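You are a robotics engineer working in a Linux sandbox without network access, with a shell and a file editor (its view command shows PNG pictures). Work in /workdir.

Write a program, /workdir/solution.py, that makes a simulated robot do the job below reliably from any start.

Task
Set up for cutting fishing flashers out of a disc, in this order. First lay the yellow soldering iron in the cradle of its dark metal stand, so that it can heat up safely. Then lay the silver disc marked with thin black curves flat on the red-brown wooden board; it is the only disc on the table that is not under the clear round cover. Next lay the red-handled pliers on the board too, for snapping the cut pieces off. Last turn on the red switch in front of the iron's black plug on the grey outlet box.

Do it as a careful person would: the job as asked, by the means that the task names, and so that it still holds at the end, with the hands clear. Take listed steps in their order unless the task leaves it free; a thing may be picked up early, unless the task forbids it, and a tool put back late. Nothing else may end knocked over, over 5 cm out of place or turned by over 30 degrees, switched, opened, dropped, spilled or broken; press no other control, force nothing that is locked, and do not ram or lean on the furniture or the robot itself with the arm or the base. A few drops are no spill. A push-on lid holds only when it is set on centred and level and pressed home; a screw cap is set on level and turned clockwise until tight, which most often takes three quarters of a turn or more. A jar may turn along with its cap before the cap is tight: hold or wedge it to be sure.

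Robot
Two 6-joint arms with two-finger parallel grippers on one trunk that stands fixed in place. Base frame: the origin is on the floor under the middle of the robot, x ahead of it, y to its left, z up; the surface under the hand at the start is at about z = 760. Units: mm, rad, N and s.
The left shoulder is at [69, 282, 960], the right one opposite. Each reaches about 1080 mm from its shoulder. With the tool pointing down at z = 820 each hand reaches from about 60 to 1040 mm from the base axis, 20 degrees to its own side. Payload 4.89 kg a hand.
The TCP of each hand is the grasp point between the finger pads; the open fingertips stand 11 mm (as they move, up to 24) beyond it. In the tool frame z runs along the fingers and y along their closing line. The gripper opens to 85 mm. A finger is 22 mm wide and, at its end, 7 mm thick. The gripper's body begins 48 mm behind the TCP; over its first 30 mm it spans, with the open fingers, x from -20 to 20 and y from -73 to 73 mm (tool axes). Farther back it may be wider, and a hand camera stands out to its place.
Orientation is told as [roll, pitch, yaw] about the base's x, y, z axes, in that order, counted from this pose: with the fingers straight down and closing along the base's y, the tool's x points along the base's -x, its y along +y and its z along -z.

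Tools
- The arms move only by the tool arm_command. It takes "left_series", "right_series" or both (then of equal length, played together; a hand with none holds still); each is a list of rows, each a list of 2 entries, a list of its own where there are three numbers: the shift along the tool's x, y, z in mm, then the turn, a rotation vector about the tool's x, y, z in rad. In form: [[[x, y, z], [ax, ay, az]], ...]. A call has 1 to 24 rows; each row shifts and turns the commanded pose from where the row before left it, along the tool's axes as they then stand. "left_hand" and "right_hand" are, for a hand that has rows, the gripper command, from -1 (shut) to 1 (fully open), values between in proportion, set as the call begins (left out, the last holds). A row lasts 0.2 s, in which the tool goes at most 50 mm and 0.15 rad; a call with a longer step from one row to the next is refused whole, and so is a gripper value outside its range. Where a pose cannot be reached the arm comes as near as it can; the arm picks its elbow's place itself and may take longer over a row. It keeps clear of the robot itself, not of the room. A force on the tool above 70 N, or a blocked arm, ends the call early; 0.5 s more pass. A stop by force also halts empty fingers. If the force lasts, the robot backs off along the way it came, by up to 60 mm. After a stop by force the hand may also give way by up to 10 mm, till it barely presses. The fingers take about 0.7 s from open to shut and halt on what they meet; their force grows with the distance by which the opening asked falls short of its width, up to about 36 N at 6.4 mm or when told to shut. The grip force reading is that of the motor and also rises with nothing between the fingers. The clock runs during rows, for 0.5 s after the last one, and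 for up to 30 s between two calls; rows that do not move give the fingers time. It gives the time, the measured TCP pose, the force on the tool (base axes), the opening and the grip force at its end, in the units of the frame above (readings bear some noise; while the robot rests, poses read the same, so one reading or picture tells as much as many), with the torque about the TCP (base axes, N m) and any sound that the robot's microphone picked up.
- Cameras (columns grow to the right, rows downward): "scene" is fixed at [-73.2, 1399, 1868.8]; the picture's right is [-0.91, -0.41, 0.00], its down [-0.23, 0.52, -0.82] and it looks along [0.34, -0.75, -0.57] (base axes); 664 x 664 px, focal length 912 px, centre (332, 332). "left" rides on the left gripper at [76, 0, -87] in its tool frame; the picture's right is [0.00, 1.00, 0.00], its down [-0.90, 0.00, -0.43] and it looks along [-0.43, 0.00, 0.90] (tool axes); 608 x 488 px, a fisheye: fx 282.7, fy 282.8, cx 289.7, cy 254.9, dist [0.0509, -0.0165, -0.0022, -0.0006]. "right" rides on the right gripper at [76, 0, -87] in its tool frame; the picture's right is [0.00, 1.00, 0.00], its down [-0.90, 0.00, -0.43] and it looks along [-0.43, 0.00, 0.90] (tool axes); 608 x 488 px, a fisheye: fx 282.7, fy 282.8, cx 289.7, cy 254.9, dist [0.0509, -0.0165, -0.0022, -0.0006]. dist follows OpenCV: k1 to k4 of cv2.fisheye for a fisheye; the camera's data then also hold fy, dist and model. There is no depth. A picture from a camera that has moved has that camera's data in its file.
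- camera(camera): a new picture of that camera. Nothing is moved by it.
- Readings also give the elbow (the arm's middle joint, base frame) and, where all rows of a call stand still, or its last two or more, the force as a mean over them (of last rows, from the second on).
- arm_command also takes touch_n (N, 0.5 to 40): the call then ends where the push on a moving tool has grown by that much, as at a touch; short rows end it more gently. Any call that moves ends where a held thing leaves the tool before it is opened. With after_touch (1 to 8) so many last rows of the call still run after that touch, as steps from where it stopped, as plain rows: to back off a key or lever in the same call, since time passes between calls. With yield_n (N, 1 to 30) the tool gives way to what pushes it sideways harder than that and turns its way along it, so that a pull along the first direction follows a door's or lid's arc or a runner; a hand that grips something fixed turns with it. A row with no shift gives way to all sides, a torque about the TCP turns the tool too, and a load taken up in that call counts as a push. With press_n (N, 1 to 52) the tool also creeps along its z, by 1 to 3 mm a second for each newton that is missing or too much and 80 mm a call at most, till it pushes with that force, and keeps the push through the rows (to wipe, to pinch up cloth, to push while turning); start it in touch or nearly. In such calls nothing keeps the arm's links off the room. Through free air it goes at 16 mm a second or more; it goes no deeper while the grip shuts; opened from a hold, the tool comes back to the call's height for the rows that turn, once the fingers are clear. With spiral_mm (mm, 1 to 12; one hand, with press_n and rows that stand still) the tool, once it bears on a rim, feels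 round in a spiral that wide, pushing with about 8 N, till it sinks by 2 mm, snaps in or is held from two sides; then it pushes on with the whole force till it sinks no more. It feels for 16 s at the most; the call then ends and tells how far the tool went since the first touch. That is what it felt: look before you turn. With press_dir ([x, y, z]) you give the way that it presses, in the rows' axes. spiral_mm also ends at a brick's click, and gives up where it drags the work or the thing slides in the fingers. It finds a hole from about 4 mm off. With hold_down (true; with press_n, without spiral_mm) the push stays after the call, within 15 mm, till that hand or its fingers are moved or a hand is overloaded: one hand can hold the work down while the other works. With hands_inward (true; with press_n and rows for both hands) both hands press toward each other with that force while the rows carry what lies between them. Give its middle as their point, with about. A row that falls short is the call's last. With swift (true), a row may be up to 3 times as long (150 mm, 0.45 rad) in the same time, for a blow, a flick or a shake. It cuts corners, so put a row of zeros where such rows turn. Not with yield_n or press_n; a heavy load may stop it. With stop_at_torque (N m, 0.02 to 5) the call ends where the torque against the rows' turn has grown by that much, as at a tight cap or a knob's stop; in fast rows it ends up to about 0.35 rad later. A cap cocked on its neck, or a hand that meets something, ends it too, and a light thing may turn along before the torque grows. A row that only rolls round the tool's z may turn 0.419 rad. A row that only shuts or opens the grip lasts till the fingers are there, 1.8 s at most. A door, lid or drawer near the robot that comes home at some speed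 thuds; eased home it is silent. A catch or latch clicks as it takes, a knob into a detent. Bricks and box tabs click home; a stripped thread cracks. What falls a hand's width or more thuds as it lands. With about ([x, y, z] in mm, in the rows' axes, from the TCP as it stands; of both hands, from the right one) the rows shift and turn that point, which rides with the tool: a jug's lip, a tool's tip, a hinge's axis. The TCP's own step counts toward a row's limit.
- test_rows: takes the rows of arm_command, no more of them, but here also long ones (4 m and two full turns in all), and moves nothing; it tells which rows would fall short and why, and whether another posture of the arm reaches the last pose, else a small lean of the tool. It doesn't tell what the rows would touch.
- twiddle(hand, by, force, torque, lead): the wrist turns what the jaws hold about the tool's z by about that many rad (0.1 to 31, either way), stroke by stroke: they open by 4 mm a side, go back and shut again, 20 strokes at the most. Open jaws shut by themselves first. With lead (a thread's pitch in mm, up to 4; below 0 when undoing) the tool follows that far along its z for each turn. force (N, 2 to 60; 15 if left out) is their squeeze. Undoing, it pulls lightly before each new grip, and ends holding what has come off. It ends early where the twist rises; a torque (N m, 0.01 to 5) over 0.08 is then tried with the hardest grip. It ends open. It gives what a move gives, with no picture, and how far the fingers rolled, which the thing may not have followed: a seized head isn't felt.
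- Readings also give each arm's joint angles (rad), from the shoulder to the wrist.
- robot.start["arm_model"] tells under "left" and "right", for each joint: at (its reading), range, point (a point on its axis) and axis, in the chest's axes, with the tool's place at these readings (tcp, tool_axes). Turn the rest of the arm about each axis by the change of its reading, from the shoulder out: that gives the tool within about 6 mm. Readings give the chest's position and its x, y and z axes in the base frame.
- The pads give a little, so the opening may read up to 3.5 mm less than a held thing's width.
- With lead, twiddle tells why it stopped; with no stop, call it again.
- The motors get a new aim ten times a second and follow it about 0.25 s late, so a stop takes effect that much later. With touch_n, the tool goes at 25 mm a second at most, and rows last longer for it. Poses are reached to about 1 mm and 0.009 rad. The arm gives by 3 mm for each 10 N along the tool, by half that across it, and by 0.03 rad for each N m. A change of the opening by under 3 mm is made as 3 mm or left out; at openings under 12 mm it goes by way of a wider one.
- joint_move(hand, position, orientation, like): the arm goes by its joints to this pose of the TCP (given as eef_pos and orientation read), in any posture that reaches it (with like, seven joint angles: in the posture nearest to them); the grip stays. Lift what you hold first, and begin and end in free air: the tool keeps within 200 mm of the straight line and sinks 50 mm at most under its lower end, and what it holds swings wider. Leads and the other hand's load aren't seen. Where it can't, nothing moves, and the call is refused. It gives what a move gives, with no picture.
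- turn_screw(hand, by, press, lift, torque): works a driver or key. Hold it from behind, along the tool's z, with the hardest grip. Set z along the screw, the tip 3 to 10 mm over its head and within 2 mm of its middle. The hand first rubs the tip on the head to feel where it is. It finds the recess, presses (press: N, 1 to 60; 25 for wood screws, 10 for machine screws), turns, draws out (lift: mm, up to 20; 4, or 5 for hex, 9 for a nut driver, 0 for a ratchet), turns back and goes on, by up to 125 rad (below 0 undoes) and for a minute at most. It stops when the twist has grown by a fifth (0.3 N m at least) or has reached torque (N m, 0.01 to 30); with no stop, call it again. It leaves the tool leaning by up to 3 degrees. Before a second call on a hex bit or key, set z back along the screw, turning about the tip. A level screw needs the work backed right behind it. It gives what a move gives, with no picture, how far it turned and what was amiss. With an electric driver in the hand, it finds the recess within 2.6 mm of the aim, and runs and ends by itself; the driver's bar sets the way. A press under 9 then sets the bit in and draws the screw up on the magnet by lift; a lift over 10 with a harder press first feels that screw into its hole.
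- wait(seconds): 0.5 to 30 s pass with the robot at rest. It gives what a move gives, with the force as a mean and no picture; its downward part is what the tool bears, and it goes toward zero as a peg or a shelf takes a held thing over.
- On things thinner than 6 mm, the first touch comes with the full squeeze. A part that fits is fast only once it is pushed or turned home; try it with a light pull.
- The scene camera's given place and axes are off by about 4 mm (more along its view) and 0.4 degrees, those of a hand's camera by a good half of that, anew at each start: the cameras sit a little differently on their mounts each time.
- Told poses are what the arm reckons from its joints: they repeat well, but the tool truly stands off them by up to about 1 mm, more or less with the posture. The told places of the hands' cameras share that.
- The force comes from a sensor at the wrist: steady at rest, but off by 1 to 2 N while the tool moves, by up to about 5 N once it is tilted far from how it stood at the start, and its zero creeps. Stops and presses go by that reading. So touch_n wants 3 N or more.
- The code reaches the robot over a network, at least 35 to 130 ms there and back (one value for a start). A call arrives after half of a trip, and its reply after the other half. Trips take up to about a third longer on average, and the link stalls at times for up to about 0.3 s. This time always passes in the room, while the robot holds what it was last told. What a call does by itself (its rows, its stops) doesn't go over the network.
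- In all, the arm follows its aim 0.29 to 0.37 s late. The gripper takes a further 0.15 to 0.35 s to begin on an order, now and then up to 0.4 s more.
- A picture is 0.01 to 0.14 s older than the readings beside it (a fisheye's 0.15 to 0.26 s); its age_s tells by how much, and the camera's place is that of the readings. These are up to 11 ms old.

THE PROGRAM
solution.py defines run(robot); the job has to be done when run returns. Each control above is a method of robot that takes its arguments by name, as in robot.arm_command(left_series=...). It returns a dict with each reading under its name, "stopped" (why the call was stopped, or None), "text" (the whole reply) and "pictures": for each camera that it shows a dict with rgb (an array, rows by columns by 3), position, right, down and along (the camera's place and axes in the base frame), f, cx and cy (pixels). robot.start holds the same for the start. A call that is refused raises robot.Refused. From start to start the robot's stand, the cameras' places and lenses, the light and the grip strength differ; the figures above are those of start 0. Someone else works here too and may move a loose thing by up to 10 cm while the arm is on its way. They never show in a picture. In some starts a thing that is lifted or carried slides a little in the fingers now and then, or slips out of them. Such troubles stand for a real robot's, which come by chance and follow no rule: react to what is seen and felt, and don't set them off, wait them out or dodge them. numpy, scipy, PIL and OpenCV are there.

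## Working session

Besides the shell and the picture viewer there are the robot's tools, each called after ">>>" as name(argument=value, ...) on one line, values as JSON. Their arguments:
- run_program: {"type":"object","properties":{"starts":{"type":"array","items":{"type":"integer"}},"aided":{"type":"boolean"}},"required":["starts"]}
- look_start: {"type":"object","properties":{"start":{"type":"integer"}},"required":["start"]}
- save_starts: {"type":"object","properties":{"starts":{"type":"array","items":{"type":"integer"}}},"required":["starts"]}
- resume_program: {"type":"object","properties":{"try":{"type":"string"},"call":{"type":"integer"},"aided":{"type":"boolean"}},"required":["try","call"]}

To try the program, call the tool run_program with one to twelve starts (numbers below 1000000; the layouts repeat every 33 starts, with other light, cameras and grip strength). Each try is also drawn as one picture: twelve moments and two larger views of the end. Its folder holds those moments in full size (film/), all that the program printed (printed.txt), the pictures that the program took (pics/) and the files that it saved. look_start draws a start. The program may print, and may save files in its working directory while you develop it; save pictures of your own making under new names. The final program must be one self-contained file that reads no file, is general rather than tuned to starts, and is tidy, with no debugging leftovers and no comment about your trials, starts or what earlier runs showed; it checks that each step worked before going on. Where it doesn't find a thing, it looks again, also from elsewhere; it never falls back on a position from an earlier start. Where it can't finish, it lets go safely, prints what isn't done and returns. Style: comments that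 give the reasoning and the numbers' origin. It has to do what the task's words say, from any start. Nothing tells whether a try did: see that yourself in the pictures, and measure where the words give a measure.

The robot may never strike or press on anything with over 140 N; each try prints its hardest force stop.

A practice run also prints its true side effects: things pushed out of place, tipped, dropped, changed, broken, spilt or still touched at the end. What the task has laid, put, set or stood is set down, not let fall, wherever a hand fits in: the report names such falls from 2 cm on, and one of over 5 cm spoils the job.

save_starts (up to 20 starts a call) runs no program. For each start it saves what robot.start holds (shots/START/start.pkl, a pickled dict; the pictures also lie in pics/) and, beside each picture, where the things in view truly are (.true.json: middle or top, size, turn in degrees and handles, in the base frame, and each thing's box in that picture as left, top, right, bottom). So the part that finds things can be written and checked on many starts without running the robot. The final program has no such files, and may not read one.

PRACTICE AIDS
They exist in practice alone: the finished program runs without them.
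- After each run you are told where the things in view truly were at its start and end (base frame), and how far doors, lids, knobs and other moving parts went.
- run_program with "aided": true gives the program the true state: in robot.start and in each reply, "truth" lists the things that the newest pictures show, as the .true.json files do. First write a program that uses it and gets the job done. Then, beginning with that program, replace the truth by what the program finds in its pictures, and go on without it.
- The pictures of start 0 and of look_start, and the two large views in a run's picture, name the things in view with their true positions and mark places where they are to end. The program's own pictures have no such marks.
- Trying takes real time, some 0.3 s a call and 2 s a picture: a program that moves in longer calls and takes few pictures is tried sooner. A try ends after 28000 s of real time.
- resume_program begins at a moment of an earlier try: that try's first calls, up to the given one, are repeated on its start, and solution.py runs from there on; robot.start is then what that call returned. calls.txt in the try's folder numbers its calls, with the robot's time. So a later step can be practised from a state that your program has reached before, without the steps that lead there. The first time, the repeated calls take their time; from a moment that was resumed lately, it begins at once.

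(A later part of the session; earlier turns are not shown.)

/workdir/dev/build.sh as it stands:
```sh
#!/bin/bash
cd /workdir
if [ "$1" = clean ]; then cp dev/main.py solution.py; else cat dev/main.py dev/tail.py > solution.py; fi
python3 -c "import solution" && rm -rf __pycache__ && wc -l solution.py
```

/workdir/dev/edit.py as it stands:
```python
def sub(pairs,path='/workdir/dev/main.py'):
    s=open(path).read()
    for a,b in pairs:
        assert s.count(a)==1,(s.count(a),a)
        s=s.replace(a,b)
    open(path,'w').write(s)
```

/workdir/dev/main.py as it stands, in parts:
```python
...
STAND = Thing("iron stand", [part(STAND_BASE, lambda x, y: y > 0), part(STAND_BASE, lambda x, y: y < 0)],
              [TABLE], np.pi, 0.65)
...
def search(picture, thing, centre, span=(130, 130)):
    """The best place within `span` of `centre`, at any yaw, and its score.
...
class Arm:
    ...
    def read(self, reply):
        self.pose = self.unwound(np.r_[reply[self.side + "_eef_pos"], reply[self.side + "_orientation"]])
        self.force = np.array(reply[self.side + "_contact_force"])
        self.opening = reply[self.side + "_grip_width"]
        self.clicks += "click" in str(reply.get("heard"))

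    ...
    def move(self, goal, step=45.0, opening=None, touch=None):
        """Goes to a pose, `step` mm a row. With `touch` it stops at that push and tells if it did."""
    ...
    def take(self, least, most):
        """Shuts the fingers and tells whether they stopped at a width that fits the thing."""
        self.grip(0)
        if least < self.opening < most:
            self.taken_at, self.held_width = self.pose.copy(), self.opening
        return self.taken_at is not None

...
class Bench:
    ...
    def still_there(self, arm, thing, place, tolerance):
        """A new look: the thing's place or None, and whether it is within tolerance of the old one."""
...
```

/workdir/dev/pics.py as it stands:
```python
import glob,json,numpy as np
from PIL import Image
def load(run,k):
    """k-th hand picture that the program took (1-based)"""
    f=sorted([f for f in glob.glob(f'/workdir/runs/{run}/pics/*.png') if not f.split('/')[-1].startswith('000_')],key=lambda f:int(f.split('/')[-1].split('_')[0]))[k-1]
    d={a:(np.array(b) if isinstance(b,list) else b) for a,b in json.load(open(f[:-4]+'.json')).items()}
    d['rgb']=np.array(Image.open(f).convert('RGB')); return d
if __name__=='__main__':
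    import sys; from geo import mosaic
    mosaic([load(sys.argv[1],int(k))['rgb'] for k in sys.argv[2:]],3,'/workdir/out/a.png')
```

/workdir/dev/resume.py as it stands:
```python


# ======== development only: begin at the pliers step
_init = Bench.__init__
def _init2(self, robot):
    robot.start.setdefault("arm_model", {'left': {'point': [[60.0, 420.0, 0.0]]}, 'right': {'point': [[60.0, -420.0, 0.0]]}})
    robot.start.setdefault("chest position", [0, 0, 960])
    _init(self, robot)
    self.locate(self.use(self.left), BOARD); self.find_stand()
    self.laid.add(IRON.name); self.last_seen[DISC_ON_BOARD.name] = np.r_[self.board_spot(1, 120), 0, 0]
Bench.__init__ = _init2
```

```bash
cd /workdir; n=$(grep -n "R grip" runs/021_start4/log.txt | head -1 | cut -d: -f1); sed -n "$n,\$p" runs/021_start4/log.txt | grep -v "L " | cut -c1-150 | head -60
```

```text
 148.4 R grip 0 -> 51.6 F [-1.2  0.   0.5] 
 150.3 R move [ 677.2 -435.   875. ] [ -0.4 -17.2 108.1] {'step': 20} err [-0.4  0.1  0. ] F [-0.8  0.  -2.2] w 51.6 el 1.65  
 152.2 R move [ 572.8 -365.4  875. ] [ -0.2 -17.2  99.9] {'step': 30} err [-0.   0.6  0. ] F [-0.9  0.6 -2.1] w 51.6 el 2.01  
 153.7 R grip 76.6 -> 76.7 F [-1.4  0.2  0.1] thud
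 155.4 R grip 0 -> 0.0 F [-1.6  0.3 -0.1] 
 156.3 R grip 0 -> 0.0 F [-1.5  0.2  0.1] 
 157.7 R move [ 572.8 -364.9  920. ] [ -0.1 -17.3  99.9] {'step': 25} err [ 0.2 -0.3  0.5] F [-1.8  0.4  0.1] w 0.0 el 1.96  
 161.6 R move [ 420. -480. 1050.] [0. 0. 0.] {'opening': 85.0} err [-0.2  1.2  0.5] F [0.3 1.  0.7] w 85.3 el 2.10  
 165.0   search wooden board 130 [750.0 283.2 772.0 89.9deg] s=0.96
 171.3 R move [ 734.2 -439.5  931. ] [0. 0. 0.] {'opening': 85.0} err [-0.5  0.9 -1.7] F [0.5 1.  1.2] w 85.3 el 1.49  
 171.3 R PICTURE 23 w 85.3
 171.3   search pliers 130 [637.3 -359.6 768.0 -90.8deg sp0.17] s=0.76
 174.5 R move [ 693.2 -359.6  931. ] [0. 0. 0.] {'opening': 85.0} err [ 0.4 -0.1  0.2] F [ 0.4 -0.1  0.6] w 85.3 el 1.62  
 174.5 R PICTURE 24 w 85.3
 174.5   search pliers 130 [639.4 -363.9 768.0 -91.3deg sp0.20] s=0.85
 174.5   refine pliers [639.4 -363.9 768.0 -91.3deg sp0.20] -> [640.1 -361.9 768.0 -90.7deg sp0.20] s=0.83
 180.1 R move [ 639.9 -382.1  920. ] [  0.  -17.2 449.3] {'opening': 80} err [ 0.2 -0.2  0.3] F [-0.8  0.9 -0.1] w 80.5 el 1.81  
 181.4 R move [ 639.9 -382.1  854. ] [  0.  -17.2 449.3] {} err [-0.7  0.4 -0.4] F [-1.4  0.6  1.3] w 80.5 el 1.88  
 181.4 R PICTURE 25 w 80.5
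 181.4   refine pliers [640.1 -361.9 768.0 -90.7deg sp0.20] -> [636.1 -357.9 768.0 -90.2deg sp0.17] s=0.66
 181.4   refine pliers [636.1 -357.9 768.0 -90.2deg sp0.17] -> [636.2 -358.0 768.0 -90.1deg sp0.17] s=0.65
 182.9 R move [ 636.1 -372.3  854. ] [  0.  -17.2 449.9] {'opening': 80} err [ 0.6 -0.2  0.7] F [-1.9  0.4  1.5] w 80.5 el 1.89  
 182.9 R PICTURE 26 w 80.5
 182.9   refine pliers [636.2 -358.0 768.0 -90.1deg sp0.17] -> [636.0 -359.7 768.0 -90.5deg sp0.17] s=0.68
 182.9   refine pliers [636.0 -359.7 768.0 -90.5deg sp0.17] -> [636.8 -359.5 768.0 -89.7deg sp0.17] s=0.68
 187.0 R move [ 636.9 -374.4  784. ] [  0.  -17.2 450.3] {'step': 5, 'touch': 4} err [-0.6  0.5 -0.9] F [-1.2  0.8  0.3] w 80.5 el 1.93  
 187.0 R PICTURE 27 w 80.5
 187.0   refine pliers [636.8 -359.5 768.0 -89.7deg sp0.17] -> [633.9 -355.3 768.0 -91.1deg sp0.16] s=0.41
 187.0   search pliers 130 [631.3 -329.3 768.0 -98.5deg sp0.25] s=0.59
 187.0   refine pliers [631.3 -329.3 768.0 -98.5deg sp0.25] -> [631.4 -329.0 768.0 -98.6deg sp0.25] s=0.59
 189.7 R grip 80 -> 80.5 F [-1.4  0.8  0.4] 
 191.4 R move [ 636.3 -373.8  854. ] [  0.1 -17.2  89.9] {'step': 20} err [ 0.  -0.3  0.1] F [-1.6  0.   0.5] w 80.5 el 1.89  
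 192.8 R move [ 627.7 -353.7  854. ] [  0.  -17.2 441.4] {'opening': 80} err [ 0.6  0.5 -0.2] F [-1.4  0.4  1. ] w 80.5 el 1.95  
 192.8 R PICTURE 28 w 80.5
 192.8   refine pliers [631.4 -329.0 768.0 -98.6deg sp0.25] -> [639.4 -357.9 768.0 -90.2deg sp0.21] s=0.77
 192.8   refine pliers [639.4 -357.9 768.0 -90.2deg sp0.21] -> [638.4 -358.6 768.0 -91.6deg sp0.21] s=0.76
 194.6 R move [ 628.3 -353.2  920. ] [  0.1 -17.1  81.9] {} err [-0.6 -1.   0. ] F [-1.9  0.6  0.7] w 80.5 el 1.88  
 195.7 R move [ 637.8 -379.4  920. ] [  0.  -17.2 448.4] {'opening': 80} err [-0.3  0.5 -0.2] F [-1.9  1.3  0.8] w 80.5 el 1.82  
 197.0 R move [ 637.8 -379.4  854. ] [  0.  -17.2 448.4] {} err [ 0.   0.1 -0.1] F [-1.6  0.2  1. ] w 80.5 el 1.89  
 197.0 R PICTURE 29 w 80.5
 197.0   refine pliers [638.4 -358.6 768.0 -91.6deg sp0.21] -> [636.8 -357.8 768.0 -90.0deg sp0.17] s=0.68
 197.0   refine pliers [636.8 -357.8 768.0 -90.0deg sp0.17] -> [636.8 -357.7 768.0 -90.1deg sp0.17] s=0.68
 201.1 R move [ 636.8 -372.9  784. ] [  0.  -17.2 449.9] {'step': 5, 'touch': 4} err [-0.6 -0.7 -1. ] F [-2.2  0.8  0.5] w 80.5 el 1.93  
 201.1 R PICTURE 30 w 80.5
 201.1   refine pliers [636.8 -357.7 768.0 -90.1deg sp0.17] -> [635.3 -356.8 768.0 -89.5deg sp0.16] s=0.42
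 201.1   search pliers 130 [631.2 -328.5 768.0 -98.3deg sp0.25] s=0.59
 201.1   refine pliers [631.2 -328.5 768.0 -98.3deg sp0.25] -> [631.2 -329.0 768.0 -98.4deg sp0.25] s=0.59
 203.6 R grip 80 -> 80.5 F [-2.   0.7  0.6] 
 205.3 R move [ 636.2 -373.6  854. ] [  0.1 -17.2  89.8] {'step': 20} err [-0.2  0.   0.3] F [-1.2 -0.2 -0.1] w 80.5 el 1.89  
 206.7 R move [ 627.5 -353.7  854. ] [  0.  -17.2 441.6] {'opening': 80} err [ 0.  -0.1  0.5] F [-1.1 -0.3  1.2] w 80.5 el 1.95  
 206.7 R PICTURE 31 w 80.5
 206.7   refine pliers [631.2 -329.0 768.0 -98.4deg sp0.25] -> [637.9 -346.5 768.0 -99.0deg sp0.29] s=0.50
 206.7   search pliers 130 [638.6 -359.7 768.0 -91.4deg sp0.20] s=0.75
 206.7   refine pliers [638.6 -359.7 768.0 -91.4deg sp0.20] -> [638.5 -359.7 768.0 -91.5deg sp0.20] s=0.75
 209.6 R move [ 627.5 -353.8  920. ] [  0.1 -17.1  81.8] {} err [ 0.   0.1 -0.8] F [-1.9  0.1 -0.1] w 80.5 el 1.88  
 210.7 R move [ 637.9 -380.   920. ] [  0.  -17.2 448.5] {'opening': 80} err [ 0.1 -0.2  0.3] F [-1.8  0.8  0.7] w 80.5 el 1.82  
 212.0 R move [ 637.9 -380.   854. ] [  0.  -17.2 448.5] {} err [ 0.2  0.  -0.2] F [-1.3  0.6  0.6] w 80.5 el 1.89  
 212.0 R PICTURE 32 w 80.5
 212.0   refine pliers [638.5 -359.7 768.0 -91.5deg sp0.20] -> [636.2 -358.2 768.0 -90.1deg sp0.17] s=0.66
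 212.0   refine pliers [636.2 -358.2 768.0 -90.1deg sp0.17] -> [636.6 -357.8 768.0 -90.0deg sp0.17] s=0.68
```

```bash
cd /workdir && python3 dev/pics.py 021_start4 24 25 27
```

```text
(no output)
```

View /workdir/out/a.png

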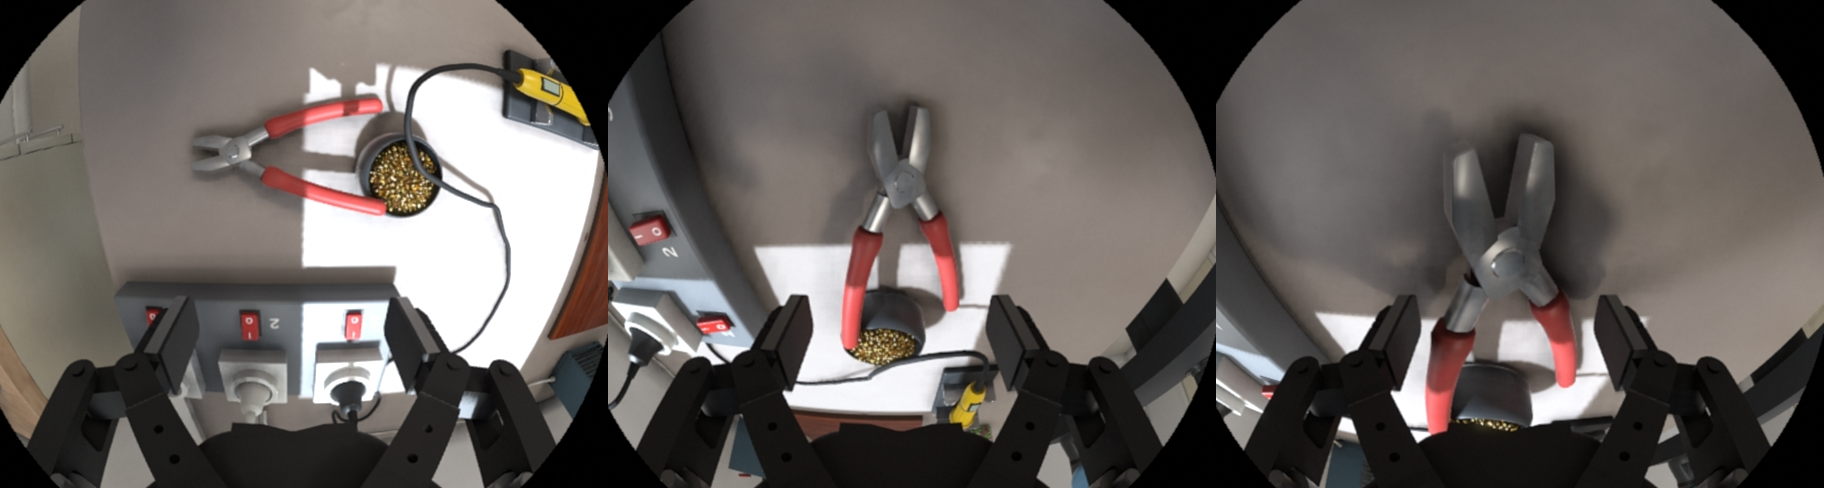

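```bash
cd /workdir && python3 - <<'EOF'
import glob,re,numpy as np
np.set_printoptions(suppress=True,precision=0)
for d in sorted(glob.glob('/workdir/runs/0[12][0-9]_*')):
    try: L=open(d+'/log.txt').read().split('\n')
    except: continue
    for i,l in enumerate(L):
        nat='left the tool' in l or 'held thing' in l
        forced='thud' in l and 'grip' in l
        if (nat and ' R move' in l) or forced:
            j=i if nat else max(k for k in range(i) if ' move' in L[k])
            v=[np.array(x.split(),float) for x in re.findall(r'\[([-\d. ]+)\]',L[j])]
            at=v[0]+v[2]
            for k in range(i,len(L)):
                m=re.search(r'search pliers 130 \[(\S+) (\S+) \S+ (\S+)deg( sp\S+)?\] s=(\S+)',L[k])
                if m and float(m[5])>0.6:
                    print(d[-11:].lstrip('/'),'nat' if nat else 'FRC',at,'yaw',round(v[1][2]),'-> d',np.array([float(m[1]),float(m[2])])-at[:2],m[3],m[4]); break
EOF
```

```text
015_start40 nat [700. 181. 876.] yaw 45 -> d [ -5. -42.] -124.6  sp0.01
015_start40 nat [705. 288. 874.] yaw 45 -> d [  1. -61.] -125.3  sp0.02
015_start42 nat [ 683. -389.  866.] yaw 108 -> d [-8. -6.] -70.4  sp0.00
015_start45 nat [ 678. -486.  874.] yaw 108 -> d [ 8. -6.] -74.3  sp0.00
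015_start45 nat [ 682. -483.  871.] yaw 106 -> d [10. -6.] -75.2  sp0.00
015_start46 nat [ 662. -423.  857.] yaw 85 -> d [-2. -8.] -95.9  sp0.01
017_start2 nat [ 692. -156.  870.] yaw -93 -> d [ -3. -74.] -88.3  sp-0.00
018_start60 nat [652. 100. 876.] yaw 45 -> d [ -7. -66.] -121.1  sp0.02
018_start61 nat [ 679. -338.  875.] yaw 108 -> d [ 5. -3.] -74.0  sp0.00
018_start68 nat [ 680. -488.  875.] yaw 108 -> d [ 8. -7.] -88.0  sp0.00
019_start73 nat [687. -94. 874.] yaw 45 -> d [ 42. -83.] -105.0  sp0.00
021_start0 nat [362. -45. 871.] yaw 67 -> d [-4. -5.] -112.7  sp0.01
021_start1 FRC [343. 109. 875.] yaw 90 -> d [-24.   7.] -66.3  sp0.01
021_start2 nat [ 442. -192.  875.] yaw 90 -> d [ -6. -50.] -86.0  sp-0.00
021_start2 nat [ 435. -237.  875.] yaw 94 -> d [ -1. -11.] -91.3  sp0.00
021_start4 FRC [ 573. -365.  875.] yaw 100 -> d [64.  5.] -90.8  sp0.17
```

```bash
cd /workdir && python3 - <<'EOF'
import sys; sys.path.insert(0,'dev')
from edit import sub
sub([
('''        stand = self.last_seen[STAND.name]
        for x, y in stand[:2] + [(-105, -230), (-105, 120)]:
            behind_stand = np.all(arm.pose[:2] > stand[:2] - (0, 270))  # from there the way is straight
            if y > arm.pose[1] + 40 and not behind_stand:
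                arm.move(np.array([x, y, carry, 0, -lean, np.pi / 2]), step=30)
''','''        stand = self.last_seen[STAND.name][:2]
        x, y = arm.pose[:2] - stand
        if y < (80 if x < 0 else -200):  # otherwise they are past the stand, or behind it and past the pot
            for corner in stand + [(-105, y + 40), (-105, 120)]:
                arm.move(np.r_[corner, carry, 0, -lean, np.pi / 2], step=30)
'''),
('''        for _ in range(8):
            if place is None:
''','''        for tries in range(10):
            if place is None:
'''),
('''            place, stayed = self.still_there(arm, thing, place, (12, 6))
            if stayed and arm.pose[2] < goal[2] + 14 and arm.take(*widths):
                return place
            blocked += stayed and touched  # something lies in a finger's way: try the next grip
''','''            now, stayed = self.still_there(arm, thing, place, (12, 6))
            # From this close, a thing that is propped up on something looks moved time after time.
            # Then the width alone has to tell.
            if stayed or tries > 2:
                if arm.pose[2] < goal[2] + 14 and arm.take(*widths):
                    return now if stayed else place
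                blocked += touched  # something lies in a finger's way: try the next grip
            place = now
'''),
])
EOF
cat dev/main.py dev/tail.py dev/resume.py > solution.py; python3 -c "import solution"; grep -n "" runs/021_start4/calls.txt | awk '$2>153 && $2<163' | head
```

```text
81:81 153.7 s arm_command
82:82 155.4 s arm_command
83:83 156.3 s arm_command
84:84 157.7 s arm_command
85:85 161.6 s arm_command
86:86 161.6 s test_rows
```

>>> resume_program(try="021_start4", call=85)

```text
start 4: the program ran to its end; ended at 352 s after 103 calls; force stops 0; side effects: tip cleaner was pushed out of place; picture: runs/022_start4/film.png
truly, at the start (base frame, mm): soldering iron middle [762.0, 53.0, 782.0], turned -90.0 degrees; iron stand cradle top [550.0, -60.0, 784.0], turned -90.0 degrees; marked disc middle [460.0, 220.0, 847.0], turned -90.0 degrees; teak board middle [750.0, 285.0, 766.0], turned -90.0 degrees; pliers middle [673.0, -443.0, 768.0], turned -72.0 degrees; first outlet switch middle [801.0, -297.0, 802.0], turned to -14.0 degrees (shut -14.0, open 14.0); brass wool middle [655.0, -265.0, 785.0], turned -70.0 degrees; tip cleaner pot middle [655.0, -265.0, 779.0], turned -70.0 degrees; bead jar lid middle [460.0, 220.0, 839.0], turned -90.0 degrees; second outlet switch middle [801.0, -400.0, 802.0], turned to -14.0 degrees (shut -14.0, open 14.0); bead jar middle [460.0, 220.0, 801.0], turned -90.0 degrees; soldering iron plug middle [875.0, -297.0, 827.0], turned -90.0 degrees; fume fan plug middle [875.0, -400.0, 827.0], turned -90.0 degrees; third outlet switch middle [801.0, -503.0, 802.0], turned to -14.0 degrees (shut -14.0, open 14.0); iron stand middle [550.0, -50.0, 787.0], turned -90.0 degrees; dusty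 carbon filter middle [969.0, 260.0, 854.0], turned -90.0 degrees
truly, at the end (base frame, mm): soldering iron middle [550.0, -68.0, 801.0], turned -90.0 degrees; iron stand cradle top [550.0, -60.0, 784.0], turned -90.0 degrees; marked disc middle [718.0, 357.0, 773.0], turned -75.0 degrees; teak board middle [750.0, 285.0, 766.0], turned -90.0 degrees; pliers middle [699.0, 193.0, 780.0], turned -135.0 degrees; first outlet switch middle [803.0, -297.0, 802.0], turned to 14.0 degrees (shut -14.0, open 14.0); bead jar lid middle [460.0, 220.0, 839.0], turned -90.0 degrees; bead jar middle [460.0, 220.0, 801.0], turned -90.0 degrees; steel dish middle [665.0, 600.0, 771.0], turned -87.0 degrees; red scrap tray middle [470.0, 750.0, 771.0], turned -90.0 degrees; pierced flasher leaf middle [666.0, 600.0, 765.0], turned -85.0 degrees; brass wool middle [666.0, -261.0, 785.0], turned -103.0 degrees; tip cleaner pot middle [667.0, -261.0, 779.0], turned -124.0 degrees
truly, parts that move: first outlet switch turns from -14 (shut) to 14 (open) degrees: -14 at the start, -14 to 14 on the way, 14 at the end; second outlet switch turns from -14 (shut) to 14 (open) degrees: -14 at the start, -14 to -14 on the way, -14 at the end; third outlet switch turns from -14 (shut) to 14 (open) degrees: -14 at the start, -14 to -14 on the way, -14 at the end; fume fan switch turns from -14 (shut) to 14 (open) degrees: -14 at the start, -14 to -14 on the way, -14 at the end; right tackle box latch turns from 0 (shut) to 80 (open) degrees: -0 at the start, -0 to -0 on the way, -0 at the end
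All done.
```

```bash
cd /workdir; dev/build.sh; awk 'length>120{print FILENAME": "FNR}' dev/main.py; n=$(grep -n "def pick" dev/main.py | cut -d: -f1); sed -n "$n,$((n+44))p" dev/main.py;  n=$(grep -n "def lay_pliers" dev/main.py | cut -d: -f1); sed -n "$n,$((n+54))p" dev/main.py
```

```text
937 solution.py
    def pick(self, arm, thing, grips):
        """Grips a lying thing from above and gives its place.

        `grips` lists the grips that suit a place, the best first. Since the thing may be moved at
        any time, it is looked at from just above and again between the open fingers, and the way
        down ends at the first touch.
        """
        self.laid.discard(thing.name)
        place, blocked = None, 0
        for tries in range(10):
            if place is None:
                place, picture = self.locate(arm, thing)
                place = self.resting(picture, thing, place)
            choice = blocked % len(grips(place))
            poses, opening, widths = grips(place)[choice]
            goal = next((pose for pose in poses if arm.reaches(shifted(pose, 70 * UP), pose)), None)
            if goal is None:
                raise Setback(f"the {thing.name} lies out of reach")
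            if np.linalg.norm((goal - arm.pose)[:2]) < 25 and abs(wrap(goal[5] - arm.pose[5])) < 0.3:
                arm.move(shifted(goal, 70 * UP), opening=opening)
            else:
                arm.travel(shifted(goal, 70 * UP), opening)
            place, stayed = self.still_there(arm, thing, place, (8, 4))
            if not stayed:
                continue
            goal = min(grips(place)[choice].poses, key=lambda pose: abs(wrap(pose[5] - arm.pose[5])))
            touched = arm.move(goal, step=5, touch=4)
            if touched:  # closing fingers reach 6 mm farther down
                arm.move(shifted(arm.pose, 6 * UP))
            now, stayed = self.still_there(arm, thing, place, (12, 6))
            # From this close, a thing that is propped up on something looks moved time after time.
            # Then the width alone has to tell.
            if stayed or tries > 2:
                if arm.pose[2] < goal[2] + 14 and arm.take(*widths):
                    return now if stayed else place
                blocked += touched  # something lies in a finger's way: try the next grip
            place = now
            arm.grip(opening)
            arm.rise(goal[2] + 70, step=20)
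        raise Setback(f"the {thing.name} could not be gripped")

    def still_there(self, arm, thing, place, tolerance):
        """A new look: the thing's place or None, and whether it is within tolerance of the old one."""
        picture = arm.look()
        now = follow(picture, thing, place)
    def lay_pliers(self):
        self.locate(self.use(self.left), BOARD)
        on_left = PLIERS.name in self.last_seen and self.last_seen[PLIERS.name][1] > 0
        arm = self.use(self.left if on_left else self.right)
        lean = 0.3  # pointed outward over the board, this adds the 70 mm of reach that are needed there

        def poses(point, yaws, above):
            return [pose_for(point, (0, -lean, yaw), (0, 0, above / np.cos(lean))) for yaw in yaws]

        def grips(place):
            # Across both handles (53 mm), 10 mm behind the middle, where they balance. Wide open,
            # they fit between the fingers only 30 mm nearer the hinge; that grip shuts them, proves
            # too narrow and is taken anew. At 16 mm above their axis the TCP leaves 2.5 mm between
            # the leaning fingertips and the table.
            point = place[:3] + (30 * np.clip((place[4] - 0.05) / 0.18, 0, 1) - 10) * heading(place[3])
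            found = [Grip(poses(point, (place[3] + np.pi, place[3]), 16), 80, (47, 60))]
            # Where a finger has no room beside them, by one handle (12 mm), with the other finger
            # between the two. Fingers this close together reach 5 mm farther down.
            for behind, side in product((25, 50), (1, -1)):
                middle = Edge(None, np.array([-behind, 19.5 * side, 0]), 0, PLIERS_HINGE, -side)
                yaw = place[3] - side * place[4]
                found.append(Grip(poses(place[:3] + laid_out(middle, place), (yaw, yaw + np.pi), 21), 27, (7, 18)))
            return found

        place = self.pick(arm, PLIERS, grips)
        in_hand = tool_axes(arm.pose[3:]).T @ (place[:3] - arm.pose[:3])
        # Along the corner's diagonal and 105 mm in from both edges, the pliers (173 by 53) stay
        # 25 mm inside the board.
        spot = self.board_spot(-1, 105)
        diagonal = self.board_spot(-1, 106) - spot
        goal = pose_for(spot + 8 * UP, (0, -lean, np.arctan2(diagonal[1], diagonal[0])), in_hand)

        # A steel tool is not carried over the cord, the pot or the switches. It goes lengthwise
        # along the bare strip between the stand and the table's front edge, and turns off short of the jar.
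        carry = TABLE + 115  # high enough to pass 30 mm over the stand all the same
        arm.rise(carry, step=20)
        stand = self.last_seen[STAND.name][:2]
        x, y = arm.pose[:2] - stand
        if y < (80 if x < 0 else -200):  # otherwise they are past the stand, or behind it and past the pot
            for corner in stand + [(-105, y + 40), (-105, 120)]:
                arm.move(np.r_[corner, carry, 0, -lean, np.pi / 2], step=30)
        arm.move(np.r_[goal[:2], carry, goal[3:]], step=30)
        self.confirm_board(arm)
        arm.move(shifted(goal, 35 * UP), step=15)
        self.last_seen[PLIERS.name] = np.r_[goal[:2], BOARD_TOP + 8, goal[5], 0]
        arm.set_down(goal, push=5)
        self.laid.add(PLIERS.name)
        arm.rise(CLEAR, step=25)

    def pliers_on_board(self):
        if PLIERS.name not in self.laid:
            return False
        expected = self.last_seen[PLIERS.name]
        picture = self.use(self.left).look_at(expected)
        pliers, score = search(picture, PLIERS._replace(heights=[BOARD_TOP + 8]), expected)
```

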